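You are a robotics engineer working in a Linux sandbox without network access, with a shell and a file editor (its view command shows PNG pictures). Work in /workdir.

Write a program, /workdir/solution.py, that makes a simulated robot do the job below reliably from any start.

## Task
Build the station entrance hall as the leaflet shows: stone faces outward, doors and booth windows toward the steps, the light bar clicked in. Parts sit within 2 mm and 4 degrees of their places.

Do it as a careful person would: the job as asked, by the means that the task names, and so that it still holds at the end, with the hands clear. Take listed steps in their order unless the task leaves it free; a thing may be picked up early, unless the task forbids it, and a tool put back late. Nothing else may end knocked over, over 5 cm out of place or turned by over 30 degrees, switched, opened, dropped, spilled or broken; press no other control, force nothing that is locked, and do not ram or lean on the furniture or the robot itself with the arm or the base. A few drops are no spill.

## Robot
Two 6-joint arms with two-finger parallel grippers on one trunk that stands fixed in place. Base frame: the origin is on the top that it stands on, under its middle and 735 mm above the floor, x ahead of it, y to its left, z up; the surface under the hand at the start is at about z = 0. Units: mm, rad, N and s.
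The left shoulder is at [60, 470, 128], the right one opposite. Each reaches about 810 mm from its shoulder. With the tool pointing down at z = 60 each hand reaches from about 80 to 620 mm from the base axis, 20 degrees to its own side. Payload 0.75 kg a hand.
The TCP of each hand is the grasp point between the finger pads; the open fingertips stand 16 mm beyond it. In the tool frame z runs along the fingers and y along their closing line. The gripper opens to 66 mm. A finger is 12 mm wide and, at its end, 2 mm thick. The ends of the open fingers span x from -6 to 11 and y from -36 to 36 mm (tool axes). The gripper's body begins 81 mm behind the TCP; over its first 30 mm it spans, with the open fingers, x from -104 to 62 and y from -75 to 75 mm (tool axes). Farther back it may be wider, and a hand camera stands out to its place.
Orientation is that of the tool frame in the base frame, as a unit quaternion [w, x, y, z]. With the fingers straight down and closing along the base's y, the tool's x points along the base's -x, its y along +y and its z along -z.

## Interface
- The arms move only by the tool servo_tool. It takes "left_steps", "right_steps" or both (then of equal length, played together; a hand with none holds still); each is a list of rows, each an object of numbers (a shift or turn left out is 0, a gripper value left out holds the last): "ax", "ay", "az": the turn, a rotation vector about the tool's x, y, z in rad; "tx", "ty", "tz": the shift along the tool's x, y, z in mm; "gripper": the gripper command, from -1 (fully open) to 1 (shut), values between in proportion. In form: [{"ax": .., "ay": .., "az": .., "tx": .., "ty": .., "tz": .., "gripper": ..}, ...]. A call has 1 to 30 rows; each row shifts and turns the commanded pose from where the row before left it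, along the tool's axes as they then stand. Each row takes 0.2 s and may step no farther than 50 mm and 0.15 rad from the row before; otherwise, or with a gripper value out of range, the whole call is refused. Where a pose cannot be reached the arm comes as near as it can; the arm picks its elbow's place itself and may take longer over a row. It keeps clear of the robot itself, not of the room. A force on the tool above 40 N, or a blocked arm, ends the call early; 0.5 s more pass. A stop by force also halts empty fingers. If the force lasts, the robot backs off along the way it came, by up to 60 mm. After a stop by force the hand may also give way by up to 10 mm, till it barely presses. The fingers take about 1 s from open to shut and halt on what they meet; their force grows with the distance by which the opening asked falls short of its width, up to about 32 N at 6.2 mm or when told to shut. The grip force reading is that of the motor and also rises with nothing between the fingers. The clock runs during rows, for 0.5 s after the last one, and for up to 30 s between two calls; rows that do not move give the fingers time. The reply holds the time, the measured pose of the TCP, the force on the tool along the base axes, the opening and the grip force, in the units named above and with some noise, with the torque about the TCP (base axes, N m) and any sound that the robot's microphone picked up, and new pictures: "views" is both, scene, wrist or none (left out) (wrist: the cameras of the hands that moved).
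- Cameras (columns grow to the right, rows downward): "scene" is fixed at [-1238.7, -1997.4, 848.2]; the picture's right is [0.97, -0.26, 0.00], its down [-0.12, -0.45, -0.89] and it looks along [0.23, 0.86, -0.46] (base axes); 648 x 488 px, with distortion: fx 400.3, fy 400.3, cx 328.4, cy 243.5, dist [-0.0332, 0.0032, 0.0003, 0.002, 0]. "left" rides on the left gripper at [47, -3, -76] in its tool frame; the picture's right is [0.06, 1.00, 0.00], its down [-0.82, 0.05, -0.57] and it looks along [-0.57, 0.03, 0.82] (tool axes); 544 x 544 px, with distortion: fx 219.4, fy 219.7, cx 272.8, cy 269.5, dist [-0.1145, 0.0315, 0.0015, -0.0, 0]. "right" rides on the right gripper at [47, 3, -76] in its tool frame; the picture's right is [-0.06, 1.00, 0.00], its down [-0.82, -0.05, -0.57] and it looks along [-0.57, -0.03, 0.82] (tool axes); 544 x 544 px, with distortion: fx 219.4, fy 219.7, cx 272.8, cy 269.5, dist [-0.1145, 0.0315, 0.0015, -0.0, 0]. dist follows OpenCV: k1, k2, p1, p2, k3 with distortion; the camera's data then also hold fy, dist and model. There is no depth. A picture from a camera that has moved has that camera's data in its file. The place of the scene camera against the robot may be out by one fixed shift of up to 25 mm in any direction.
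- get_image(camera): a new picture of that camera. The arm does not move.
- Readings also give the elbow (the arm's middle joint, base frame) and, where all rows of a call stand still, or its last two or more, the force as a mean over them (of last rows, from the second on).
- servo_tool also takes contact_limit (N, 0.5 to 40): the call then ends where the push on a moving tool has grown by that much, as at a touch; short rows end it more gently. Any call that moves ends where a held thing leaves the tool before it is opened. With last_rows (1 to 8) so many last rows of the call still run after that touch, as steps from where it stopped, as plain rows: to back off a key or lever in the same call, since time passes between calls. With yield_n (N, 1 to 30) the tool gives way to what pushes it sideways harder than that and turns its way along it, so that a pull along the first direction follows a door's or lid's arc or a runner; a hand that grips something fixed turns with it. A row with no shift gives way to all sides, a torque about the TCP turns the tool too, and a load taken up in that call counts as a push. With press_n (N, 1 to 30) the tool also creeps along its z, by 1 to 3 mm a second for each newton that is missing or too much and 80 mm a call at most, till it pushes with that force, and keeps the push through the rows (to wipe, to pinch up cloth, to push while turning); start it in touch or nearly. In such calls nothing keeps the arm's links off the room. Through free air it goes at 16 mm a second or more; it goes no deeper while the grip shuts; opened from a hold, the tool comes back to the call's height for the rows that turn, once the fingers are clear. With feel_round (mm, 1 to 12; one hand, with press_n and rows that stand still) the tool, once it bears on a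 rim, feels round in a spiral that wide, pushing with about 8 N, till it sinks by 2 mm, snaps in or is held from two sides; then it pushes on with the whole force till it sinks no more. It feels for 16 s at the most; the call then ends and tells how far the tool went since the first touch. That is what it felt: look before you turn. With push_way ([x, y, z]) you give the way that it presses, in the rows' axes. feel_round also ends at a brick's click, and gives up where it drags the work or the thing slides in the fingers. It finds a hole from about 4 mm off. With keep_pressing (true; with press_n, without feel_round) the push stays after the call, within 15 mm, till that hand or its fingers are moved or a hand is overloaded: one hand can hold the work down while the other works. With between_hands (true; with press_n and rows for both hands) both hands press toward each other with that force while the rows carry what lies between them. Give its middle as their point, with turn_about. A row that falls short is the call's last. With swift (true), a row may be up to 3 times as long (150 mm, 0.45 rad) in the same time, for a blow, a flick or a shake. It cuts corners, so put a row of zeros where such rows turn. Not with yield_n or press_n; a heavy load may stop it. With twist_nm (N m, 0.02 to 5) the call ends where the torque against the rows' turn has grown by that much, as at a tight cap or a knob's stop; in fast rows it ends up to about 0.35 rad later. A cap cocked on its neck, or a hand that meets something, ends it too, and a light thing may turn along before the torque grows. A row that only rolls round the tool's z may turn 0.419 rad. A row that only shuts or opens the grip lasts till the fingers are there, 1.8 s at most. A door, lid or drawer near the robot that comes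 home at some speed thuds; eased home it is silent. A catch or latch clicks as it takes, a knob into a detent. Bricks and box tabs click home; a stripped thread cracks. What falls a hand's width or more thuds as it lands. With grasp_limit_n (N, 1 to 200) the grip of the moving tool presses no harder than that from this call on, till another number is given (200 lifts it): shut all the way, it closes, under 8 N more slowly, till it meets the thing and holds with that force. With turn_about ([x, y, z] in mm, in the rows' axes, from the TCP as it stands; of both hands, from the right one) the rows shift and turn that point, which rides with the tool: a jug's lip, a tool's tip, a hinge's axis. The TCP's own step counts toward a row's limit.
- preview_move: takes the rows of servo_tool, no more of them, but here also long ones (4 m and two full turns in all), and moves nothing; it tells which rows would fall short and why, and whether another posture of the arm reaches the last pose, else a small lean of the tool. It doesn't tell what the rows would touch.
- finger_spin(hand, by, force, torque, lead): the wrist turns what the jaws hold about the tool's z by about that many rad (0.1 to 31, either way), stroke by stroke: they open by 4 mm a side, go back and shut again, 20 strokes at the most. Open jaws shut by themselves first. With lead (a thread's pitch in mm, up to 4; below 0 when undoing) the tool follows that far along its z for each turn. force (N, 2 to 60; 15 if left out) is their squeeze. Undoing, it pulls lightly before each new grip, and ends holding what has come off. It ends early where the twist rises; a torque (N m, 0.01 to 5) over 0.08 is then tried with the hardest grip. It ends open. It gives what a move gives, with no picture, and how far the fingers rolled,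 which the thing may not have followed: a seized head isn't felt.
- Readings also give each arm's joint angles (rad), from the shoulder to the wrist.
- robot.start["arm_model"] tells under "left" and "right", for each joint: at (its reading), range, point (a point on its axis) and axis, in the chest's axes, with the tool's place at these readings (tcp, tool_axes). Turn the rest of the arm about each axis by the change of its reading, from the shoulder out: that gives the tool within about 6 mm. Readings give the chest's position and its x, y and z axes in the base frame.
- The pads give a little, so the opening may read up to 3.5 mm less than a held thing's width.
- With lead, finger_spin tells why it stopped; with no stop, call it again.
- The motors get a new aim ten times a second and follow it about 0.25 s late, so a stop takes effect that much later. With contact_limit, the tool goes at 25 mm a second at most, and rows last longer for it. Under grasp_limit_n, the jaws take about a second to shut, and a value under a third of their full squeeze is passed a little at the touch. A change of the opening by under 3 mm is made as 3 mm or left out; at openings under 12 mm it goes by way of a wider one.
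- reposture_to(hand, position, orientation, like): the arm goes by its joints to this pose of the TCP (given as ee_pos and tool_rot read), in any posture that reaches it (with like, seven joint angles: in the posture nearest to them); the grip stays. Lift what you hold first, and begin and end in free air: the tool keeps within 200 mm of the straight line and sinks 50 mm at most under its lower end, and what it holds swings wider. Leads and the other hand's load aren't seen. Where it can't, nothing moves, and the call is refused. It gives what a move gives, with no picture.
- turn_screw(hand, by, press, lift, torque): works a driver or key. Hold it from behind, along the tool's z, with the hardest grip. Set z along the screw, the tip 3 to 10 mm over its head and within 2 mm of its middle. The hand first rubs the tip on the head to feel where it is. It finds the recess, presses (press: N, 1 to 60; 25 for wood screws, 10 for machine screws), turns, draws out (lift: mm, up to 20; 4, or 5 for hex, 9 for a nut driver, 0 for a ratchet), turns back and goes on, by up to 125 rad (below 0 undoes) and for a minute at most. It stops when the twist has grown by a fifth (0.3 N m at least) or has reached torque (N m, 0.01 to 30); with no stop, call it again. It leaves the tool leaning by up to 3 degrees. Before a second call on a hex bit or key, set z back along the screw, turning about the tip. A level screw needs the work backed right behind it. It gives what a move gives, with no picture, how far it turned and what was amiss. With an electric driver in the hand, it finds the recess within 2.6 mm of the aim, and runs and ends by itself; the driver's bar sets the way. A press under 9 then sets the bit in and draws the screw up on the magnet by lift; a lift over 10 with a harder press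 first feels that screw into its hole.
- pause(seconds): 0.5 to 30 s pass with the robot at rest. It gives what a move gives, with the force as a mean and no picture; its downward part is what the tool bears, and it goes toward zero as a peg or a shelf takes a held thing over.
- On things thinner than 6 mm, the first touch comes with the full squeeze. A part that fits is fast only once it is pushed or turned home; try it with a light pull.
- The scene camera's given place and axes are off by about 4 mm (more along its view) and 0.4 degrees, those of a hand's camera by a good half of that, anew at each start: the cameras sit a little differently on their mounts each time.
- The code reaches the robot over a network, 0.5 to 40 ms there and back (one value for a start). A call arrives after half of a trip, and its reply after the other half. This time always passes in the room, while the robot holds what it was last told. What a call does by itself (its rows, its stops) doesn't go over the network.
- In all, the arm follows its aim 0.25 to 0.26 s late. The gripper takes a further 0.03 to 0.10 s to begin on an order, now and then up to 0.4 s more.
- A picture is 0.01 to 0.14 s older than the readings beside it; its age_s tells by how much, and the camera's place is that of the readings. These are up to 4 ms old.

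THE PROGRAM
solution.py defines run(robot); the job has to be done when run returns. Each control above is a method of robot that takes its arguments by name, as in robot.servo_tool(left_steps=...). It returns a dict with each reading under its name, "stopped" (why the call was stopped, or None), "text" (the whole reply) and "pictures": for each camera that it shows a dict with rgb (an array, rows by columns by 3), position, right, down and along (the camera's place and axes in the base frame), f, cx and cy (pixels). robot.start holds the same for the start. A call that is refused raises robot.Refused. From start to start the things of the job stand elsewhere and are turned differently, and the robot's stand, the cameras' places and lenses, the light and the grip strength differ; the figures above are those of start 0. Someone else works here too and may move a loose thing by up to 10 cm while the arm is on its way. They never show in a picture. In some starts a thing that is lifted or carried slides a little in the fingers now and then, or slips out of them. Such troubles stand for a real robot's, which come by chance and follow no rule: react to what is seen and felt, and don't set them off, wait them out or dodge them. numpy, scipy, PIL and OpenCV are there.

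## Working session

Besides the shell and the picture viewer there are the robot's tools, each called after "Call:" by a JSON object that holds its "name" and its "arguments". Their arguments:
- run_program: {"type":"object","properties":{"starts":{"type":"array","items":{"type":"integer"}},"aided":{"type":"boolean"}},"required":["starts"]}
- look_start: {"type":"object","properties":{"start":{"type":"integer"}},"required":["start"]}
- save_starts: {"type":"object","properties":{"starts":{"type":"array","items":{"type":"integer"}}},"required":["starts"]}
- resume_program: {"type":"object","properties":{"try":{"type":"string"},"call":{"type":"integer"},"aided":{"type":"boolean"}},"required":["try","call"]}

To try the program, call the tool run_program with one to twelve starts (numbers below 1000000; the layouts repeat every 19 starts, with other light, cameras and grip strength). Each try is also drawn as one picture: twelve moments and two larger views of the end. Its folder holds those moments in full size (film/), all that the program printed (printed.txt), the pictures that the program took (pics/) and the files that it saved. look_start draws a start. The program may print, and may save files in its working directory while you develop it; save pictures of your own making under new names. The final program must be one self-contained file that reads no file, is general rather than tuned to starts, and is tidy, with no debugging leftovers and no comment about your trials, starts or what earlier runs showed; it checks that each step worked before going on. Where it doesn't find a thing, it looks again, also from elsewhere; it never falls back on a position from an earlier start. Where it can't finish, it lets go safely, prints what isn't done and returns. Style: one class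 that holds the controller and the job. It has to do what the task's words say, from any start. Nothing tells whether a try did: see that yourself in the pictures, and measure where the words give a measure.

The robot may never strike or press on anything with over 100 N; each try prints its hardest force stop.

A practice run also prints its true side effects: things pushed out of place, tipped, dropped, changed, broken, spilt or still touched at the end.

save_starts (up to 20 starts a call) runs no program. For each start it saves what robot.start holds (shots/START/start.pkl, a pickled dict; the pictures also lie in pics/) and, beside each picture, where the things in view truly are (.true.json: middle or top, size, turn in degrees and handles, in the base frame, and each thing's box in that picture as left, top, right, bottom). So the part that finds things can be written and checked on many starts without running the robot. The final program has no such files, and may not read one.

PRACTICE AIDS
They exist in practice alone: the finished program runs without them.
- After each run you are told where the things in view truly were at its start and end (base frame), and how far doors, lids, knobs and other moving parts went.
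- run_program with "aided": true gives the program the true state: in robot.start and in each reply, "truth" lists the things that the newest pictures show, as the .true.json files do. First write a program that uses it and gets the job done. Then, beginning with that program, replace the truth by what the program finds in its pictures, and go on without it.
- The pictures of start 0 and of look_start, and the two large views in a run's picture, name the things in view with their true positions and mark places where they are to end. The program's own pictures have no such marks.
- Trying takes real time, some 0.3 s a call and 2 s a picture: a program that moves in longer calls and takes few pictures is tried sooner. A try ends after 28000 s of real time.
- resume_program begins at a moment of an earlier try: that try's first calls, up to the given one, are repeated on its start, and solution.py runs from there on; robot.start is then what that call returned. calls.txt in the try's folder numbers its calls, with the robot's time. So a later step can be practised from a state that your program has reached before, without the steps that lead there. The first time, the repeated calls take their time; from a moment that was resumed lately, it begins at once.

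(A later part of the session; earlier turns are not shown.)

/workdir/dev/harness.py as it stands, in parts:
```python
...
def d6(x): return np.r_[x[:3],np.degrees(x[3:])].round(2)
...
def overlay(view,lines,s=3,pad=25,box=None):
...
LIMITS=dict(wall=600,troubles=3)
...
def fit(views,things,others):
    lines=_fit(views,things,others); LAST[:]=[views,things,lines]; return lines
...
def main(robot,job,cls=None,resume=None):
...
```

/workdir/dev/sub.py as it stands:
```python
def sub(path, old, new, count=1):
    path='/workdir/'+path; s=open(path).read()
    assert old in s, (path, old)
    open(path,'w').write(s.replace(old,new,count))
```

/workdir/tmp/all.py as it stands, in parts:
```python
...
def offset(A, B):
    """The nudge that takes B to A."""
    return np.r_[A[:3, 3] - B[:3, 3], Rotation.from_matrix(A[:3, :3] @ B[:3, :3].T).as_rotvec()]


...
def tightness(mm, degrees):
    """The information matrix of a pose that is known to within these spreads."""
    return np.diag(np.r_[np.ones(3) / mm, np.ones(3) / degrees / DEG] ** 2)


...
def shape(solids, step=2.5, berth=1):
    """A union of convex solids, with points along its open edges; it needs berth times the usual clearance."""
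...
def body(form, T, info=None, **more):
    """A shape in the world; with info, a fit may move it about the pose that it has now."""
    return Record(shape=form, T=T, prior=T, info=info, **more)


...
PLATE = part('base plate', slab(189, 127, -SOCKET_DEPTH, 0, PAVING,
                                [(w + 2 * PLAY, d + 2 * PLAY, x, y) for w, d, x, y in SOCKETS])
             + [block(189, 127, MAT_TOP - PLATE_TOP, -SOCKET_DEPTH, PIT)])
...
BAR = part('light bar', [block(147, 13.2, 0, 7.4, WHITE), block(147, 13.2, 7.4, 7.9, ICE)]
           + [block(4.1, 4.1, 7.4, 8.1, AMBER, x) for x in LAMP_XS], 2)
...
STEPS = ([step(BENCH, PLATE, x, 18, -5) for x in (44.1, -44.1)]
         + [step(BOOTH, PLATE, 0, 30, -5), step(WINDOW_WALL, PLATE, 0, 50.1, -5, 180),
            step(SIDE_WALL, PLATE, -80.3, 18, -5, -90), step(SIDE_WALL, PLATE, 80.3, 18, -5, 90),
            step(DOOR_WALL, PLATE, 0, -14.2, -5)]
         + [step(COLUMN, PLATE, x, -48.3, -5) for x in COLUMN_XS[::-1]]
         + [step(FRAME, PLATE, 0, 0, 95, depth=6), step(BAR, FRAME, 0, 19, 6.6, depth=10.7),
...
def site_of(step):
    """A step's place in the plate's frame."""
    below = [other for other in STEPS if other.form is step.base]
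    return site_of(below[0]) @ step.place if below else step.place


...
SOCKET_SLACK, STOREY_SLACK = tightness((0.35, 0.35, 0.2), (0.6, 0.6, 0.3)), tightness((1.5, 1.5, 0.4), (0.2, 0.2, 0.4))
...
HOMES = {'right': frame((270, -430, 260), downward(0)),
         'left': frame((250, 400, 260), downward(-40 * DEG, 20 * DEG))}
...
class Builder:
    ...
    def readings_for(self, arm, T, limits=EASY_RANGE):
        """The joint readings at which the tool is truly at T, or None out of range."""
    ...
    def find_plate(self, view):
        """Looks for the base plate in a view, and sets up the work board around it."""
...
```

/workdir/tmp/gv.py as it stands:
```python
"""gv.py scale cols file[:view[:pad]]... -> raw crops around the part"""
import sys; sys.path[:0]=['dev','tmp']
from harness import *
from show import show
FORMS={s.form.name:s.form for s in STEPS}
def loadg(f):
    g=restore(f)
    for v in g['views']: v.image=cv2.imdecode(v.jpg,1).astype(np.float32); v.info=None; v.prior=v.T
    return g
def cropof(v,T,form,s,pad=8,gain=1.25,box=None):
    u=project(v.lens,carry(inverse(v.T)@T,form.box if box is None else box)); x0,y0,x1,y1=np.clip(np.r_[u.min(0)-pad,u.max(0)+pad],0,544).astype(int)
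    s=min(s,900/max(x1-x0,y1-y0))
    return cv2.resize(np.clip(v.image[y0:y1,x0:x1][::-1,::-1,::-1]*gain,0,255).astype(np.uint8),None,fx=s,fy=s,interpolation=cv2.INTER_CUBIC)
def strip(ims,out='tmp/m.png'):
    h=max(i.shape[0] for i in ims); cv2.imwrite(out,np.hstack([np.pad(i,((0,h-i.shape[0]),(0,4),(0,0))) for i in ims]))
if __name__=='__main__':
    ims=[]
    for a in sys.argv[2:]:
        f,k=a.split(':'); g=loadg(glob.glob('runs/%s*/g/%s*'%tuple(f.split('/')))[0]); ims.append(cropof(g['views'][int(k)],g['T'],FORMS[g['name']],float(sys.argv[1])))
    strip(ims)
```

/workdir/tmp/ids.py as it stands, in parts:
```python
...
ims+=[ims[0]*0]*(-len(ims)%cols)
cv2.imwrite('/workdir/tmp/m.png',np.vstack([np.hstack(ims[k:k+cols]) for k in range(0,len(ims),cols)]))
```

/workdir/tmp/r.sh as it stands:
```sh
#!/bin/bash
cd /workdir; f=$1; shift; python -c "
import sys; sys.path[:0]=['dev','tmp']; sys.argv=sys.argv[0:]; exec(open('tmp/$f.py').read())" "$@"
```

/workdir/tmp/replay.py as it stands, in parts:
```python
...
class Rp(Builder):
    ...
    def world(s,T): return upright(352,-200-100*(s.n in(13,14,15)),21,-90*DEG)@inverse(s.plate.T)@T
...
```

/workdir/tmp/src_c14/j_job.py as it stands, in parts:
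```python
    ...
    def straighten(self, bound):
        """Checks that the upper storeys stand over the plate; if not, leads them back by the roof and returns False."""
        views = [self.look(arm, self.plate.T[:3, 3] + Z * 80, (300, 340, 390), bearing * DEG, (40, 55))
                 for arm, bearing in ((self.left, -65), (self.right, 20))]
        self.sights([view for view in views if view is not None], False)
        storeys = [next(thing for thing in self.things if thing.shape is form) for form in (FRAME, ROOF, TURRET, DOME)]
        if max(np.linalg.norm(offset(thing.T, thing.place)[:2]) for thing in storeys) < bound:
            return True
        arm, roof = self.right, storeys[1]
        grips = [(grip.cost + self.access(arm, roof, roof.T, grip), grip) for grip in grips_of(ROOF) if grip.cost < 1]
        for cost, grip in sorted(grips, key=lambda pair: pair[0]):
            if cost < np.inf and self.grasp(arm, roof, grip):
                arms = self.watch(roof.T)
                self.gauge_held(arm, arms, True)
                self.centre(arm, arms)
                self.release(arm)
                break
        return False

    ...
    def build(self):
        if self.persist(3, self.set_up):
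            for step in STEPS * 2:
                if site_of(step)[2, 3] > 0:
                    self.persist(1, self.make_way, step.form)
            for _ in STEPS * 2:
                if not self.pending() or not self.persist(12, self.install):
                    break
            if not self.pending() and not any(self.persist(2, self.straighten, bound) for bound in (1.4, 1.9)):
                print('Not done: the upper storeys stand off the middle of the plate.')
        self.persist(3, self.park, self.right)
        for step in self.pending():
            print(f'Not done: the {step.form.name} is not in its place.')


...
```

```bash
cd /workdir && cat > tmp/t2.py <<'E'
from replay import *
import harness
for n in sys.argv[1:]:
    b=Rp('044_start'+n); I=sorted(b.files); assert b.find_plate(b.view(I[0]))
    for i in I[1:17]:
        if 'left' in b.files[i]: b.right.q=b.readings_for(b.right,HOMES['right'])
        b.view(i)
    b.keep_out=[]
    def hall():
        b.things=[]
        for s in STEPS:
            T=b.plate.T@site_of(s); b.things.append(body(s.form,T,done=s,place=T,base=b.plate if s.base is PLATE else None,doubted=False,racked=False))
    def view(i):
        for a in b.arms: a.q=b.readings_for(a,HOMES[a.name])
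        return b.view(i)
    hall(); V0=[view(i) for i in I[-2:]]
    def rep(tag): print(n,tag,*['%s %s'%(t.shape.name[:5],offset(b.world(t.T),b.world(t.place))[:2].round(1)) for t in b.things[-5:] if t.shape is not BAR],'col tilt',np.mean([d6(offset(b.world(t.T),b.world(t.place))) for t in b.things[7:13]],0),flush=True)
    for tag,so,st,cam in (('as is',SOCKET_SLACK,STOREY_SLACK,1),('loose',tightness((0.35, 0.35, 0.2), (1.5, 1.5, 0.3)),tightness((4, 4, 0.4), (0.2, 0.2, 0.6)),1),('loose cam',tightness((0.35, 0.35, 0.2), (1.5, 1.5, 0.3)),tightness((4, 4, 0.4), (0.2, 0.2, 0.6)),.1)):
        hall(); V=[Record(**vars(v)) for v in V0]
        for v in V: v.info=v.info*cam
        for k in range(2):
            for t in b.things: t.prior,t.info=t.place,so if t.base is b.plate else st
            L=fit(V,[b.plate]+b.things,b.scenery+b.things)
        rep(tag); print('      sd',np.sqrt(np.diag(b.things[-1].spread))[:3],'plate n',[round(l.span.sum()) for l in L if l.thing is b.plate])
    if n=='109': cv2.imwrite('tmp/m.png',np.hstack([cv2.resize(overlay(v,L,4),(700,700)) for v in V]))
E
(bash tmp/r.sh t2 109 100 > tmp/o1.txt 2>&1 & bash tmp/r.sh t2 101 108 > tmp/o2.txt 2>&1; wait); cat tmp/o1.txt tmp/o2.txt
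```

```text
109 as is ceili [-0.2 -0.4] roof [ 0.1 -1.2] turre [-0.3 -0.9] dome [-0.7 -0.7] col tilt [-0.06 -0.02  0.03 -0.16 -0.09  0.01]
      sd [0.46 0.4  0.31] plate n [87, 62]
109 loose ceili [-0.2 -0.3] roof [ 0.  -1.2] turre [-0.4 -0.9] dome [-0.8 -0.7] col tilt [-0.05 -0.05  0.03 -0.24 -0.13  0.01]
      sd [0.49 0.42 0.31] plate n [88, 62]
109 loose cam ceili [-0.4 -0.3] roof [ 0.1 -1.3] turre [-0.4 -1. ] dome [-0.8 -0.7] col tilt [-0.01 -0.03  0.03 -0.23 -0.08  0.01]
      sd [0.57 0.51 0.32] plate n [88, 62]
100 as is ceili [0.1 0.3] roof [1.5 0.7] turre [1.2 1.2] dome [1.2 1.1] col tilt [ 0.    0.08  0.02 -0.16 -0.03 -0.  ]
      sd [0.41 0.38 0.3 ] plate n [86, 64]
100 loose ceili [0.2 0.2] roof [1.5 1. ] turre [1.3 1.5] dome [1.3 1.5] col tilt [-0.    0.1   0.02 -0.4  -0.   -0.  ]
      sd [0.43 0.4  0.3 ] plate n [83, 63]
100 loose cam ceili [0.2 0.1] roof [1.1 0.8] turre [1.  1.2] dome [0.9 1.1] col tilt [-0.01  0.07  0.02 -0.27  0.01  0.  ]
      sd [0.54 0.5  0.31] plate n [86, 62]
101 as is ceili [-0.1  0.1] roof [0.2 0.2] turre [0. 0.] dome [-0.2  0.2] col tilt [ 0.01  0.01  0.03 -0.12 -0.05  0.  ]
      sd [0.4  0.38 0.3 ] plate n [86, 61]
101 loose ceili [-0.  -0.1] roof [-0.1  0.4] turre [-0.5 -0. ] dome [-0.8  0. ] col tilt [-0.    0.02  0.04 -0.17 -0.12  0.01]
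      sd [0.42 0.4  0.3 ] plate n [89, 60]
101 loose cam ceili [-0.1 -0.1] roof [-0.3  0.2] turre [-0.8 -0.3] dome [-1.2 -0.3] col tilt [-0.    0.02  0.04 -0.11 -0.12  0.  ]
      sd [0.54 0.51 0.3 ] plate n [86, 60]
108 as is ceili [-0.1 -0.2] roof [ 0.1 -0.5] turre [-0.3 -0.8] dome [-0.4 -1. ] col tilt [-0.05 -0.01  0.02 -0.1  -0.09  0.01]
      sd [0.47 0.39 0.31] plate n [83, 56]
108 loose ceili [-0.1 -0.1] roof [ 0.  -0.5] turre [-0.3 -0.8] dome [-0.5 -1.1] col tilt [-0.05 -0.02  0.02 -0.12 -0.1   0.01]
      sd [0.5  0.41 0.32] plate n [83, 56]
108 loose cam ceili [-0.4 -0.2] roof [ 0.1 -0.6] turre [-0.3 -1.1] dome [-0.5 -1.4] col tilt [-0.04  0.01  0.02 -0.04 -0.13  0.01]
      sd [0.57 0.5  0.32] plate n [81, 53]
```

View /workdir/tmp/m.png

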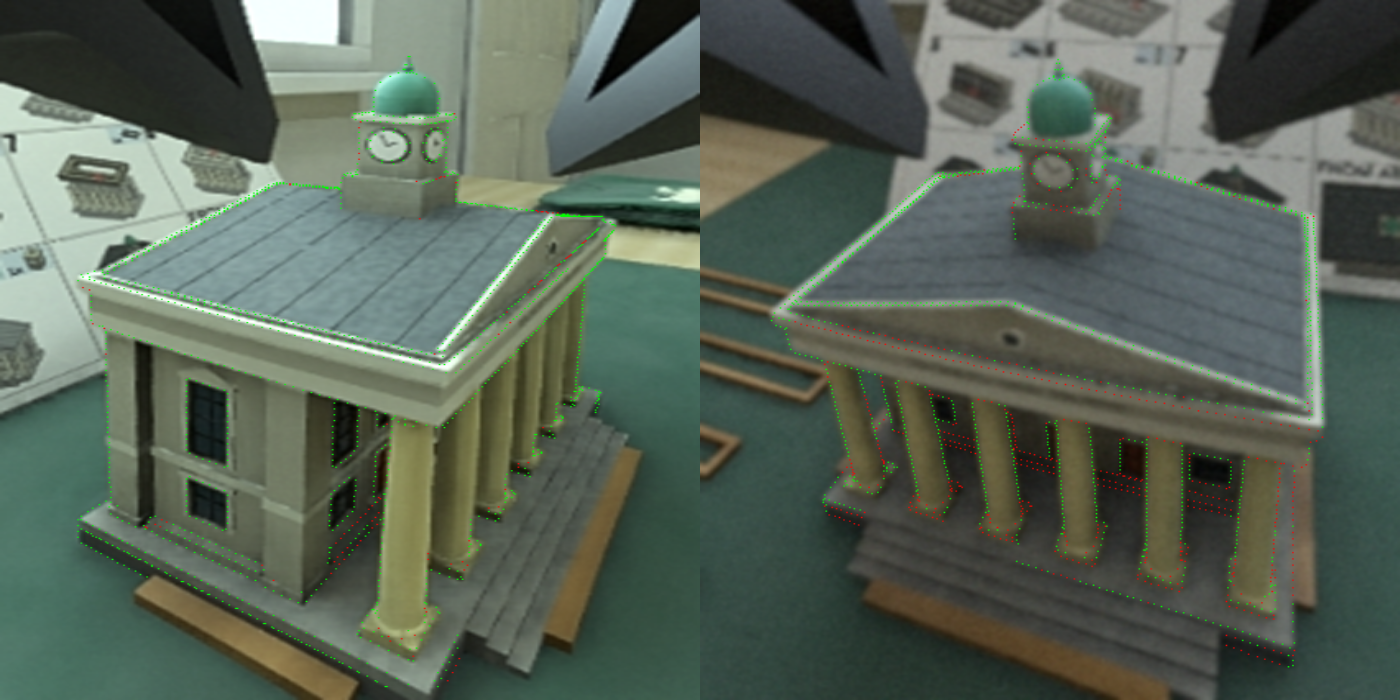

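```bash
cd /workdir && python - <<'E'
import sys; sys.path.insert(0,'dev')
from sub import sub
sub('src/j_job.py',"""                 for arm, bearing in ((self.left, -65), (self.right, 20))]
""","""                 for arm, bearings in ((self.left, (-90, -45)), (self.right, (-10, 40, 90))) for bearing in bearings]
""")
sub('src/j_job.py',"for bound in (1.4, 1.9)):","for bound in (1.1, 1.4, 1.8)):")
E
cat > solution.py <<'E'
import sys; sys.path.insert(0,'/workdir/dev')
from harness import *
def job(b):
    LIMITS.update(wall=5400,troubles=12,total=12,cpu=1000); b.build()
def run(robot): main(robot,job)
E
timeout 500 bash tmp/r.sh plan 9 16 14 | cut -c1-400
```

```text
9  bench(194 53 +z)r6>(218 -230 +z) booth(175 -4 -x)r4>(213 -234 -x) booth(213 -234 -x)r3! 26s
16  light(458 -199 +z)r0>(130 -54 +z) bench(183 -413 +z)r5>(150 -273 +z) bench(65 108 +z)r2! 17s
14  light(458 -300 +z)r0>(130 -208 +z) turre(318 86 +y)l1>(154 -182 +z) 17s
```

Call:
{"name": "run_program", "arguments": {"starts": [104,109,103,91,92,93,94,95,96,98], "aided": true}}

```text
start 104: the program ran to its end; ended at 1394 s after 913 calls; force stops 0; side effects: none; picture: runs/045_start104/film.png
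truly, at the start (base frame, mm): window wall middle [405.0, 35.0, 59.0], turned -90.0 degrees; door wall middle [350.0, 35.0, 59.0], turned -90.0 degrees; short side wall middle [295.0, 85.0, 59.0], turned -90.0 degrees; double bench middle [196.0, 52.0, 18.0], turned 21.0 degrees; short side wall middle [295.0, -15.0, 59.0], turned -90.0 degrees; ticket booth middle [159.0, -10.0, 16.0], turned -165.0 degrees; column middle [235.0, 135.0, 62.0], turned -90.0 degrees; column middle [235.0, 95.0, 62.0], turned -90.0 degrees; column middle [235.0, 55.0, 62.0], turned -90.0 degrees; column middle [235.0, 15.0, 62.0], turned -90.0 degrees; column middle [235.0, -25.0, 62.0], turned -90.0 degrees; column middle [235.0, -65.0, 62.0], turned -90.0 degrees; ceiling frame middle [275.0, -435.0, 20.0], turned -90.0 degrees; gabled roof middle [457.0, -493.0, 31.0], turned 2.0 degrees; clock turret middle [467.0, -29.0, 31.0], turned -60.0 degrees; dome middle [158.0, -275.0, 15.0], turned -85.0 degrees
truly, at the end (base frame, mm): window wall middle [402.0, -200.0, 66.0], turned 90.0 degrees; door wall middle [338.0, -201.0, 66.0], turned -90.0 degrees; short side wall middle [370.0, -280.0, 66.0], turned 0.0 degrees; short side wall middle [369.0, -120.0, 66.0], turned -180.0 degrees; column middle [303.0, -121.0, 69.0], turned 90.0 degrees; column middle [303.0, -153.0, 69.0], turned 90.0 degrees; column middle [304.0, -184.0, 69.0], turned -89.0 degrees; column middle [304.0, -216.0, 69.0], turned 91.0 degrees; column middle [304.0, -249.0, 69.0], turned -90.0 degrees; column middle [304.0, -281.0, 69.0], turned -180.0 degrees; ceiling frame middle [352.0, -201.0, 127.0], turned -90.0 degrees; gabled roof middle [352.0, -201.0, 155.0], turned -90.0 degrees; clock turret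 middle [352.0, -201.0, 193.0], turned -90.0 degrees; dome middle [352.0, -201.0, 223.0], turned 40.0 degrees; stepped podium middle [342.0, -201.0, 15.0], turned -90.0 degrees; green project board middle [450.0, -200.0, 8.0], turned -90.0 degrees

start 109: the program ran to its end; ended at 1454 s after 913 calls; force stops 4, the hardest at 49 N; side effects: none; picture: runs/045_start109/film.png
truly, at the start (base frame, mm): window wall middle [405.0, -65.0, 59.0], turned -90.0 degrees; door wall middle [350.0, -65.0, 59.0], turned -90.0 degrees; short side wall middle [295.0, -15.0, 59.0], turned -90.0 degrees; short side wall middle [295.0, -115.0, 59.0], turned -90.0 degrees; double bench middle [385.0, -430.0, 18.0], turned -19.0 degrees; ticket booth middle [162.0, -306.0, 18.0], turned -130.0 degrees; column middle [235.0, 35.0, 62.0], turned -90.0 degrees; column middle [235.0, -5.0, 62.0], turned -90.0 degrees; column middle [235.0, -45.0, 62.0], turned -90.0 degrees; column middle [235.0, -85.0, 62.0], turned -90.0 degrees; column middle [235.0, -125.0, 62.0], turned -90.0 degrees; column middle [235.0, -165.0, 62.0], turned -90.0 degrees; ceiling frame middle [275.0, -535.0, 20.0], turned -90.0 degrees; gabled roof middle [428.0, -578.0, 31.0], turned 94.0 degrees; clock turret middle [322.0, 106.0, 13.0], turned 81.0 degrees; dome middle [450.0, -404.0, 24.0], turned 128.0 degrees
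truly, at the end (base frame, mm): window wall middle [402.0, -300.0, 66.0], turned 90.0 degrees; door wall middle [337.0, -300.0, 66.0], turned -90.0 degrees; short side wall middle [370.0, -380.0, 66.0], turned 0.0 degrees; short side wall middle [370.0, -220.0, 66.0], turned 180.0 degrees; column middle [303.0, -220.0, 69.0], turned 0.0 degrees; column middle [303.0, -252.0, 69.0], turned 90.0 degrees; column middle [303.0, -284.0, 69.0], turned -90.0 degrees; column middle [303.0, -316.0, 69.0], turned -90.0 degrees; column middle [303.0, -348.0, 69.0], turned -90.0 degrees; column middle [303.0, -380.0, 69.0], turned -180.0 degrees; ceiling frame middle [352.0, -300.0, 127.0], turned -90.0 degrees; gabled roof middle [352.0, -300.0, 155.0], turned 90.0 degrees; clock turret middle [352.0, -300.0, 193.0], turned -180.0 degrees; dome middle [352.0, -300.0, 223.0], turned 146.0 degrees; stepped podium middle [342.0, -300.0, 15.0], turned -90.0 degrees; green project board middle [450.0, -300.0, 8.0], turned -90.0 degrees

start 103: the program ran to its end; ended at 1827 s after 1226 calls; force stops 0; side effects: none; picture: runs/045_start103/film.png
truly, at the start (base frame, mm): window wall middle [405.0, 35.0, 59.0], turned -90.0 degrees; door wall middle [350.0, 35.0, 59.0], turned -90.0 degrees; short side wall middle [295.0, 85.0, 59.0], turned -90.0 degrees; double bench middle [164.0, -172.0, 7.0], turned 115.0 degrees; short side wall middle [295.0, -15.0, 59.0], turned -90.0 degrees; double bench middle [138.0, -361.0, 9.0], turned -14.0 degrees; ticket booth middle [107.0, -132.0, 18.0], turned 67.0 degrees; column middle [235.0, 135.0, 62.0], turned -90.0 degrees; column middle [235.0, 95.0, 62.0], turned -90.0 degrees; column middle [235.0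, 55.0, 62.0], turned -90.0 degrees; column middle [235.0, 15.0, 62.0], turned -90.0 degrees; column middle [235.0, -25.0, 62.0], turned -90.0 degrees; column middle [235.0, -65.0, 62.0], turned -90.0 degrees; ceiling frame middle [275.0, -435.0, 20.0], turned -90.0 degrees; gabled roof middle [430.0, -450.0, 31.0], turned -90.0 degrees; clock turret middle [165.0, 16.0, 13.0], turned 11.0 degrees
truly, at the end (base frame, mm): window wall middle [401.0, -200.0, 66.0], turned 90.0 degrees; door wall middle [337.0, -200.0, 66.0], turned -90.0 degrees; short side wall middle [370.0, -280.0, 66.0], turned 0.0 degrees; short side wall middle [369.0, -120.0, 66.0], turned 180.0 degrees; column middle [303.0, -121.0, 69.0], turned 90.0 degrees; column middle [303.0, -153.0, 69.0], turned 90.0 degrees; column middle [303.0, -185.0, 69.0], turned 90.0 degrees; column middle [303.0, -217.0, 69.0], turned 90.0 degrees; column middle [303.0, -249.0, 69.0], turned 90.0 degrees; column middle [303.0, -281.0, 69.0], turned -180.0 degrees; ceiling frame middle [351.0, -201.0, 127.0], turned -90.0 degrees; gabled roof middle [352.0, -201.0, 155.0], turned -90.0 degrees; clock turret middle [352.0, -201.0, 193.0], turned 180.0 degrees; dome middle [352.0, -201.0, 223.0], turned -4.0 degrees; stepped podium middle [342.0, -200.0, 15.0], turned -90.0 degrees; green project board middle [450.0, -200.0, 8.0], turned -90.0 degrees

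start 91: the program ran to its end; ended at 1596 s after 1045 calls; force stops 0; side effects: none; picture: runs/045_start91/film.png
truly, at the start (base frame, mm): window wall middle [405.0, -65.0, 59.0], turned -90.0 degrees; door wall middle [350.0, -65.0, 59.0], turned -90.0 degrees; short side wall middle [295.0, -15.0, 59.0], turned -90.0 degrees; short side wall middle [295.0, -115.0, 59.0], turned -90.0 degrees; double bench middle [144.0, -328.0, 9.0], turned 99.0 degrees; ticket booth middle [146.0, -249.0, 18.0], turned -76.0 degrees; column middle [235.0, 35.0, 62.0], turned -90.0 degrees; column middle [235.0, -5.0, 62.0], turned -90.0 degrees; column middle [235.0, -45.0, 62.0], turned -90.0 degrees; column middle [235.0, -85.0, 62.0], turned -90.0 degrees; column middle [235.0, -125.0, 62.0], turned -90.0 degrees; column middle [235.0, -165.0, 62.0], turned -90.0 degrees; ceiling frame middle [247.0, -516.0, 20.0], turned -107.0 degrees; gabled roof middle [430.0, -550.0, 31.0], turned -90.0 degrees; dome middle [475.0, -412.0, 24.0], turned -90.0 degrees; light bar middle [458.0, -300.0, 13.0], turned -90.0 degrees
truly, at the end (base frame, mm): window wall middle [402.0, -301.0, 66.0], turned 90.0 degrees; door wall middle [338.0, -301.0, 66.0], turned -90.0 degrees; short side wall middle [370.0, -381.0, 66.0], turned 0.0 degrees; short side wall middle [370.0, -220.0, 66.0], turned 180.0 degrees; column middle [303.0, -220.0, 69.0], turned 180.0 degrees; column middle [303.0, -253.0, 69.0], turned 90.0 degrees; column middle [303.0, -284.0, 69.0], turned 90.0 degrees; column middle [304.0, -316.0, 69.0], turned 90.0 degrees; column middle [303.0, -348.0, 69.0], turned 90.0 degrees; column middle [303.0, -380.0, 69.0], turned 180.0 degrees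; ceiling frame middle [352.0, -301.0, 127.0], turned -90.0 degrees; gabled roof middle [352.0, -301.0, 155.0], turned 90.0 degrees; clock turret middle [352.0, -301.0, 193.0], turned 90.0 degrees; dome middle [352.0, -301.0, 223.0], turned 143.0 degrees; stepped podium middle [343.0, -300.0, 15.0], turned -90.0 degrees; green project board middle [450.0, -300.0, 8.0], turned -90.0 degrees

start 92: the program ran to its end; ended at 1571 s after 1045 calls; force stops 2, the hardest at 48 N; side effects: none; picture: runs/045_start92/film.png
truly, at the start (base frame, mm): window wall middle [405.0, 35.0, 59.0], turned -90.0 degrees; door wall middle [350.0, 35.0, 59.0], turned -90.0 degrees; short side wall middle [295.0, 85.0, 59.0], turned -90.0 degrees; double bench middle [66.0, 107.0, 9.0], turned 58.0 degrees; short side wall middle [295.0, -15.0, 59.0], turned -90.0 degrees; double bench middle [181.0, -413.0, 15.0], turned 0.0 degrees; ticket booth middle [129.0, -177.0, 18.0], turned 51.0 degrees; column middle [235.0, 135.0, 62.0], turned -90.0 degrees; column middle [235.0, 95.0, 62.0], turned -90.0 degrees; column middle [235.0, 55.0, 62.0], turned -90.0 degrees; column middle [235.0, 15.0, 62.0], turned -90.0 degrees; column middle [235.0, -25.0, 62.0], turned -90.0 degrees; column middle [235.0, -65.0, 62.0], turned -90.0 degrees; ceiling frame middle [275.0, -435.0, 20.0], turned -90.0 degrees; gabled roof middle [430.0, -450.0, 31.0], turned -90.0 degrees; clock turret middle [285.0, -72.0, 31.0], turned -81.0 degrees
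truly, at the end (base frame, mm): window wall middle [402.0, -200.0, 66.0], turned 90.0 degrees; door wall middle [338.0, -200.0, 66.0], turned -90.0 degrees; short side wall middle [370.0, -120.0, 66.0], turned 180.0 degrees; column middle [304.0, -120.0, 69.0], turned 90.0 degrees; column middle [303.0, -152.0, 69.0], turned 90.0 degrees; column middle [304.0, -184.0, 69.0], turned -90.0 degrees; column middle [303.0, -216.0, 69.0], turned 0.0 degrees; column middle [303.0, -248.0, 69.0], turned 90.0 degrees; column middle [303.0, -280.0, 69.0], turned -180.0 degrees; ceiling frame middle [352.0, -200.0, 127.0], turned -90.0 degrees; gabled roof middle [352.0, -200.0, 155.0], turned 90.0 degrees; clock turret middle [352.0, -199.0, 193.0], turned 0.0 degrees; dome middle [352.0, -199.0, 223.0], turned -32.0 degrees; stepped podium middle [343.0, -200.0, 15.0], turned -90.0 degrees; green project board middle [450.0, -200.0, 8.0], turned -90.0 degrees; green club t-shirt middle [84.0, -730.0, 30.0], its own corners (two of the hem, then the upper outer ends) [[6.0, -709.0, 2.0], [72.0, -759.0, 5.0], [71.0, -816.0, 1.0], [29.0, -641.0, 1.0]], the middle of its top edge [182.0, -755.0, 9.0], 18% lying open

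start 93: the program ran to its end; ended at 1590 s after 1027 calls; force stops 0; side effects: none; picture: runs/045_start93/film.png
truly, at the start (base frame, mm): window wall middle [405.0, 35.0, 59.0], turned -90.0 degrees; door wall middle [350.0, 35.0, 59.0], turned -90.0 degrees; short side wall middle [295.0, 85.0, 59.0], turned -90.0 degrees; double bench middle [111.0, -97.0, 9.0], turned 179.0 degrees; short side wall middle [295.0, -15.0, 59.0], turned -90.0 degrees; double bench middle [103.0, -359.0, 9.0], turned -26.0 degrees; ticket booth middle [448.0, 41.0, 27.0], turned -40.0 degrees; column middle [235.0, 135.0, 62.0], turned -90.0 degrees; column middle [235.0, 95.0, 62.0], turned -90.0 degrees; column middle [235.0, 55.0, 62.0], turned -90.0 degrees; column middle [235.0, 15.0, 62.0], turned -90.0 degrees; column middle [235.0, -25.0, 62.0], turned -90.0 degrees; column middle [235.0, -65.0, 62.0], turned -90.0 degrees; ceiling frame middle [275.0, -435.0, 20.0], turned -90.0 degrees; gabled roof middle [456.0, -531.0, 31.0], turned 155.0 degrees; clock turret middle [366.0, 173.0, 31.0], turned 158.0 degrees
truly, at the end (base frame, mm): window wall middle [402.0, -200.0, 66.0], turned 90.0 degrees; door wall middle [337.0, -201.0, 66.0], turned -90.0 degrees; short side wall middle [370.0, -280.0, 66.0], turned 0.0 degrees; short side wall middle [370.0, -120.0, 66.0], turned 180.0 degrees; column middle [303.0, -121.0, 69.0], turned 90.0 degrees; column middle [303.0, -153.0, 69.0], turned 90.0 degrees; column middle [303.0, -185.0, 69.0], turned 90.0 degrees; column middle [303.0, -217.0, 69.0], turned 90.0 degrees; column middle [304.0, -248.0, 69.0], turned 90.0 degrees; column middle [304.0, -280.0, 69.0], turned 180.0 degrees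; ceiling frame middle [352.0, -201.0, 127.0], turned -90.0 degrees; gabled roof middle [352.0, -201.0, 155.0], turned 90.0 degrees; clock turret middle [352.0, -201.0, 193.0], turned 90.0 degrees; dome middle [352.0, -201.0, 223.0], turned 81.0 degrees; stepped podium middle [343.0, -200.0, 15.0], turned -90.0 degrees; green project board middle [450.0, -200.0, 8.0], turned -90.0 degrees

start 94: the program ran to its end; ended at 1350 s after 981 calls; force stops 0; side effects: none; picture: runs/045_start94/film.png
truly, at the start (base frame, mm): window wall middle [405.0, 35.0, 59.0], turned -90.0 degrees; door wall middle [350.0, 35.0, 59.0], turned -90.0 degrees; short side wall middle [295.0, 85.0, 59.0], turned -90.0 degrees; double bench middle [166.0, -71.0, 9.0], turned -88.0 degrees; short side wall middle [295.0, -15.0, 59.0], turned -90.0 degrees; ticket booth middle [105.0, -74.0, 18.0], turned -54.0 degrees; column middle [235.0, 135.0, 62.0], turned -90.0 degrees; column middle [235.0, 95.0, 62.0], turned -90.0 degrees; column middle [235.0, 55.0, 62.0], turned -90.0 degrees; column middle [235.0, 15.0, 62.0], turned -90.0 degrees; column middle [235.0, -25.0, 62.0], turned -90.0 degrees; column middle [235.0, -65.0, 62.0], turned -90.0 degrees; ceiling frame middle [275.0, -435.0, 20.0], turned -90.0 degrees; gabled roof middle [430.0, -450.0, 31.0], turned -90.0 degrees; clock turret middle [459.0, -76.0, 31.0], turned -180.0 degrees; dome middle [386.0, -330.0, 24.0], turned -174.0 degrees
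truly, at the end (base frame, mm): window wall middle [402.0, -200.0, 66.0], turned 90.0 degrees; door wall middle [337.0, -200.0, 66.0], turned -90.0 degrees; short side wall middle [370.0, -280.0, 66.0], turned 1.0 degrees; short side wall middle [369.0, -120.0, 66.0], turned 180.0 degrees; column middle [303.0, -120.0, 69.0], turned 90.0 degrees; column middle [303.0, -152.0, 69.0], turned -90.0 degrees; column middle [303.0, -184.0, 69.0], turned 90.0 degrees; column middle [303.0, -216.0, 69.0], turned -90.0 degrees; column middle [303.0, -248.0, 69.0], turned 90.0 degrees; column middle [303.0, -280.0, 69.0], turned -180.0 degrees; ceiling frame middle [352.0, -201.0, 127.0], turned -90.0 degrees; gabled roof middle [352.0, -200.0, 155.0], turned 90.0 degrees; clock turret middle [352.0, -200.0, 193.0], turned -90.0 degrees; dome middle [352.0, -201.0, 223.0], turned -169.0 degrees; stepped podium middle [342.0, -200.0, 15.0], turned -90.0 degrees; green project board middle [450.0, -200.0, 8.0], turned -90.0 degrees

start 95: the program ran to its end; ended at 1391 s after 915 calls; force stops 0; side effects: none; picture: runs/045_start95/film.png
truly, at the start (base frame, mm): window wall middle [405.0, 35.0, 59.0], turned -90.0 degrees; door wall middle [350.0, 35.0, 59.0], turned -90.0 degrees; short side wall middle [295.0, 85.0, 59.0], turned -90.0 degrees; short side wall middle [295.0, -15.0, 59.0], turned -90.0 degrees; double bench middle [218.0, -311.0, 18.0], turned 143.0 degrees; ticket booth middle [229.0, -152.0, 27.0], turned 142.0 degrees; column middle [235.0, 135.0, 62.0], turned -90.0 degrees; column middle [235.0, 95.0, 62.0], turned -90.0 degrees; column middle [235.0, 55.0, 62.0], turned -90.0 degrees; column middle [235.0, 15.0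, 62.0], turned -90.0 degrees; column middle [235.0, -25.0, 62.0], turned -90.0 degrees; column middle [235.0, -65.0, 62.0], turned -90.0 degrees; ceiling frame middle [275.0, -435.0, 20.0], turned -90.0 degrees; gabled roof middle [430.0, -450.0, 31.0], turned -90.0 degrees; clock turret middle [469.0, -153.0, 31.0], turned 145.0 degrees; dome middle [475.0, -312.0, 24.0], turned -90.0 degrees
truly, at the end (base frame, mm): window wall middle [402.0, -200.0, 66.0], turned 90.0 degrees; door wall middle [338.0, -200.0, 66.0], turned -90.0 degrees; short side wall middle [370.0, -280.0, 66.0], turned 0.0 degrees; short side wall middle [369.0, -120.0, 66.0], turned 180.0 degrees; column middle [303.0, -120.0, 69.0], turned 90.0 degrees; column middle [303.0, -152.0, 69.0], turned 89.0 degrees; column middle [303.0, -184.0, 69.0], turned -90.0 degrees; column middle [303.0, -216.0, 69.0], turned 90.0 degrees; column middle [303.0, -248.0, 69.0], turned -90.0 degrees; column middle [303.0, -280.0, 69.0], turned 180.0 degrees; ceiling frame middle [352.0, -200.0, 127.0], turned -90.0 degrees; gabled roof middle [353.0, -200.0, 155.0], turned -90.0 degrees; clock turret middle [353.0, -200.0, 193.0], turned -90.0 degrees; dome middle [353.0, -200.0, 223.0], turned -167.0 degrees; stepped podium middle [342.0, -200.0, 15.0], turned -90.0 degrees; green project board middle [450.0, -200.0, 8.0], turned -90.0 degrees

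start 96: the program ran to its end; ended at 1682 s after 1074 calls; force stops 0; side effects: none; picture: runs/045_start96/film.png
truly, at the start (base frame, mm): window wall middle [405.0, 35.0, 59.0], turned -90.0 degrees; door wall middle [350.0, 35.0, 59.0], turned -90.0 degrees; short side wall middle [295.0, 85.0, 59.0], turned -90.0 degrees; double bench middle [451.0, 42.0, 18.0], turned -148.0 degrees; short side wall middle [295.0, -15.0, 59.0], turned -90.0 degrees; ticket booth middle [132.0, -203.0, 18.0], turned 57.0 degrees; column middle [235.0, 135.0, 62.0], turned -90.0 degrees; column middle [235.0, 95.0, 62.0], turned -90.0 degrees; column middle [235.0, 55.0, 62.0], turned -90.0 degrees; column middle [235.0, 15.0, 62.0], turned -90.0 degrees; column middle [235.0, -25.0, 62.0], turned -90.0 degrees; column middle [235.0, -65.0, 62.0], turned -90.0 degrees; ceiling frame middle [283.0, -474.0, 20.0], turned 93.0 degrees; gabled roof middle [474.0, -539.0, 31.0], turned -40.0 degrees; clock turret middle [312.0, -70.0, 31.0], turned -68.0 degrees; dome middle [470.0, -408.0, 24.0], turned -102.0 degrees
truly, at the end (base frame, mm): window wall middle [402.0, -200.0, 66.0], turned 90.0 degrees; door wall middle [338.0, -199.0, 66.0], turned -90.0 degrees; short side wall middle [370.0, -279.0, 66.0], turned 0.0 degrees; short side wall middle [370.0, -120.0, 66.0], turned 180.0 degrees; column middle [303.0, -279.0, 69.0], turned 180.0 degrees; column middle [303.0, -120.0, 69.0], turned 90.0 degrees; column middle [303.0, -152.0, 69.0], turned 90.0 degrees; column middle [304.0, -183.0, 69.0], turned -90.0 degrees; column middle [304.0, -215.0, 69.0], turned 90.0 degrees; column middle [303.0, -248.0, 69.0], turned 90.0 degrees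; ceiling frame middle [352.0, -199.0, 127.0], turned -90.0 degrees; gabled roof middle [352.0, -200.0, 155.0], turned 90.0 degrees; clock turret middle [352.0, -200.0, 193.0], turned -90.0 degrees; dome middle [352.0, -200.0, 223.0], turned -151.0 degrees; stepped podium middle [343.0, -200.0, 15.0], turned -90.0 degrees; green project board middle [450.0, -200.0, 8.0], turned -90.0 degrees

start 98: the program ran to its end; ended at 1577 s after 1077 calls; force stops 0; side effects: none; picture: runs/045_start98/film.png
truly, at the start (base frame, mm): window wall middle [405.0, 35.0, 59.0], turned -90.0 degrees; door wall middle [350.0, 35.0, 59.0], turned -90.0 degrees; short side wall middle [295.0, 85.0, 59.0], turned -90.0 degrees; double bench middle [152.0, -70.0, 9.0], turned 110.0 degrees; short side wall middle [295.0, -15.0, 59.0], turned -90.0 degrees; double bench middle [218.0, -293.0, 18.0], turned -105.0 degrees; ticket booth middle [247.0, -118.0, 27.0], turned 96.0 degrees; column middle [235.0, 135.0, 62.0], turned -90.0 degrees; column middle [235.0, 95.0, 62.0], turned -90.0 degrees; column middle [235.0, 55.0, 62.0], turned -90.0 degrees; column middle [235.0, 15.0, 62.0], turned -90.0 degrees; column middle [235.0, -25.0, 62.0], turned -90.0 degrees; column middle [235.0, -65.0, 62.0], turned -90.0 degrees; ceiling frame middle [274.0, -512.0, 20.0], turned -88.0 degrees; gabled roof middle [431.0, -429.0, 31.0], turned -96.0 degrees; clock turret middle [150.0, -149.0, 13.0], turned -178.0 degrees
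truly, at the end (base frame, mm): window wall middle [402.0, -200.0, 66.0], turned 90.0 degrees; door wall middle [337.0, -199.0, 66.0], turned -90.0 degrees; short side wall middle [370.0, -280.0, 66.0], turned 0.0 degrees; short side wall middle [370.0, -120.0, 66.0], turned 180.0 degrees; column middle [303.0, -120.0, 69.0], turned 90.0 degrees; column middle [303.0, -152.0, 69.0], turned 90.0 degrees; column middle [303.0, -183.0, 69.0], turned -90.0 degrees; column middle [303.0, -216.0, 69.0], turned 90.0 degrees; column middle [303.0, -248.0, 69.0], turned -90.0 degrees; column middle [303.0, -280.0, 69.0], turned -180.0 degrees; ceiling frame middle [352.0, -200.0, 127.0], turned -90.0 degrees; gabled roof middle [352.0, -200.0, 155.0], turned -90.0 degrees; clock turret middle [352.0, -200.0, 193.0], turned 0.0 degrees; dome middle [352.0, -200.0, 223.0], turned 119.0 degrees; stepped podium middle [343.0, -200.0, 15.0], turned -90.0 degrees; green project board middle [450.0, -200.0, 8.0], turned -90.0 degrees
```

```bash
cd /workdir; for r in runs/045_start*; do echo "== $r"; grep -E "Setback|STOP/NOTE|REFUSED|VERIFY|straight|Not done|END" $r/log.txt | grep -v "heard: snap" | cut -c1-230; done
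```

```text
== runs/045_start103
Setback: the bench does not go into its place.
Setback: a pose is out of reach.
   #1027 STOP/NOTE stopped in row 4 (right hand): the held thing left the tool; the commanded pose is now the measured one | stopped in row 4 (right hand): the held thing left the tool; the commanded pose is now the measured one
Setback: the turret has left the fingers.
#1166 1708s c404 straight False
#1202 1776s c419 straight False
#1224 1816s c429 straight True
#1226 1827s c429 END wall 2677 rss 400 MB
== runs/045_start104
#911 1383s c349 straight True
#913 1394s c349 END wall 2130 rss 272 MB
== runs/045_start109
   #427 STOP/NOTE stopped in row 2 (right hand): the force on the tool passed its limit at 48 N (the readings are from after the stop); the commanded pose is now the measured one | stops so far: 1, the hardest at 48 N / stopped in
   #429 STOP/NOTE stopped in row 2 (right hand): the force on the tool passed its limit at 49 N (the readings are from after the stop); the commanded pose is now the measured one | stops so far: 2, the hardest at 49 N / stopped in
   #431 STOP/NOTE stopped in row 2 (right hand): the force on the tool passed its limit at 47 N (the readings are from after the stop); the commanded pose is now the measured one | stops so far: 3, the hardest at 49 N / stopped in
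   #433 STOP/NOTE stopped in row 2 (right hand): the force on the tool passed its limit at 40 N (the readings are from after the stop); the commanded pose is now the measured one | stops so far: 4, the hardest at 49 N / stopped in
Setback: the hand does not come to rest at the column.
#911 1443s c353 straight True
#913 1454s c353 END wall 2160 rss 395 MB
== runs/045_start91
Setback: the door wall has left the fingers.
#984 1471s c351 straight False
#1020 1539s c366 straight False
#1043 1586s c376 straight True
#1045 1596s c376 END wall 2337 rss 306 MB
== runs/045_start92
Setback: the column has not stayed in its place.
   #691 STOP/NOTE stopped in row 2 (right hand): the force on the tool passed its limit at 48 N (the readings are from after the stop); the commanded pose is now the measured one | stops so far: 1, the hardest at 48 N / stopped in
   #695 STOP/NOTE stopped in row 2 (right hand): the force on the tool passed its limit at 41 N (the readings are from after the stop); the commanded pose is now the measured one | stops so far: 2, the hardest at 48 N / stopped in
Setback: the hand does not come to rest at the column.
#1043 1561s c373 straight True
#1045 1571s c373 END wall 2312 rss 390 MB
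== runs/045_start93
Setback: the hand does not come to rest at the door wall.
Setback: the hand does not come to rest at the turret.
#1003 1540s c374 straight False
#1025 1580s c384 straight True
#1027 1590s c384 END wall 2349 rss 280 MB
== runs/045_start94
#979 1340s c345 straight True
#981 1350s c345 END wall 2099 rss 293 MB
== runs/045_start95
Setback: the bench is no longer where it was.
#913 1381s c346 straight True
#915 1390s c346 END wall 2087 rss 338 MB
== runs/045_start96
Setback: no grip was found for the bench.
Setback: the hand does not come to rest at the booth.
Setback: the ceiling frame is no longer where it was.
Setback: a pose is out of reach.
#1072 1673s c395 straight True
#1074 1682s c395 END wall 2409 rss 398 MB
== runs/045_start98
#1009 1446s c376 straight False
#1053 1528s c400 straight False
#1075 1567s c410 straight True
#1077 1577s c410 END wall 2357 rss 364 MB
```

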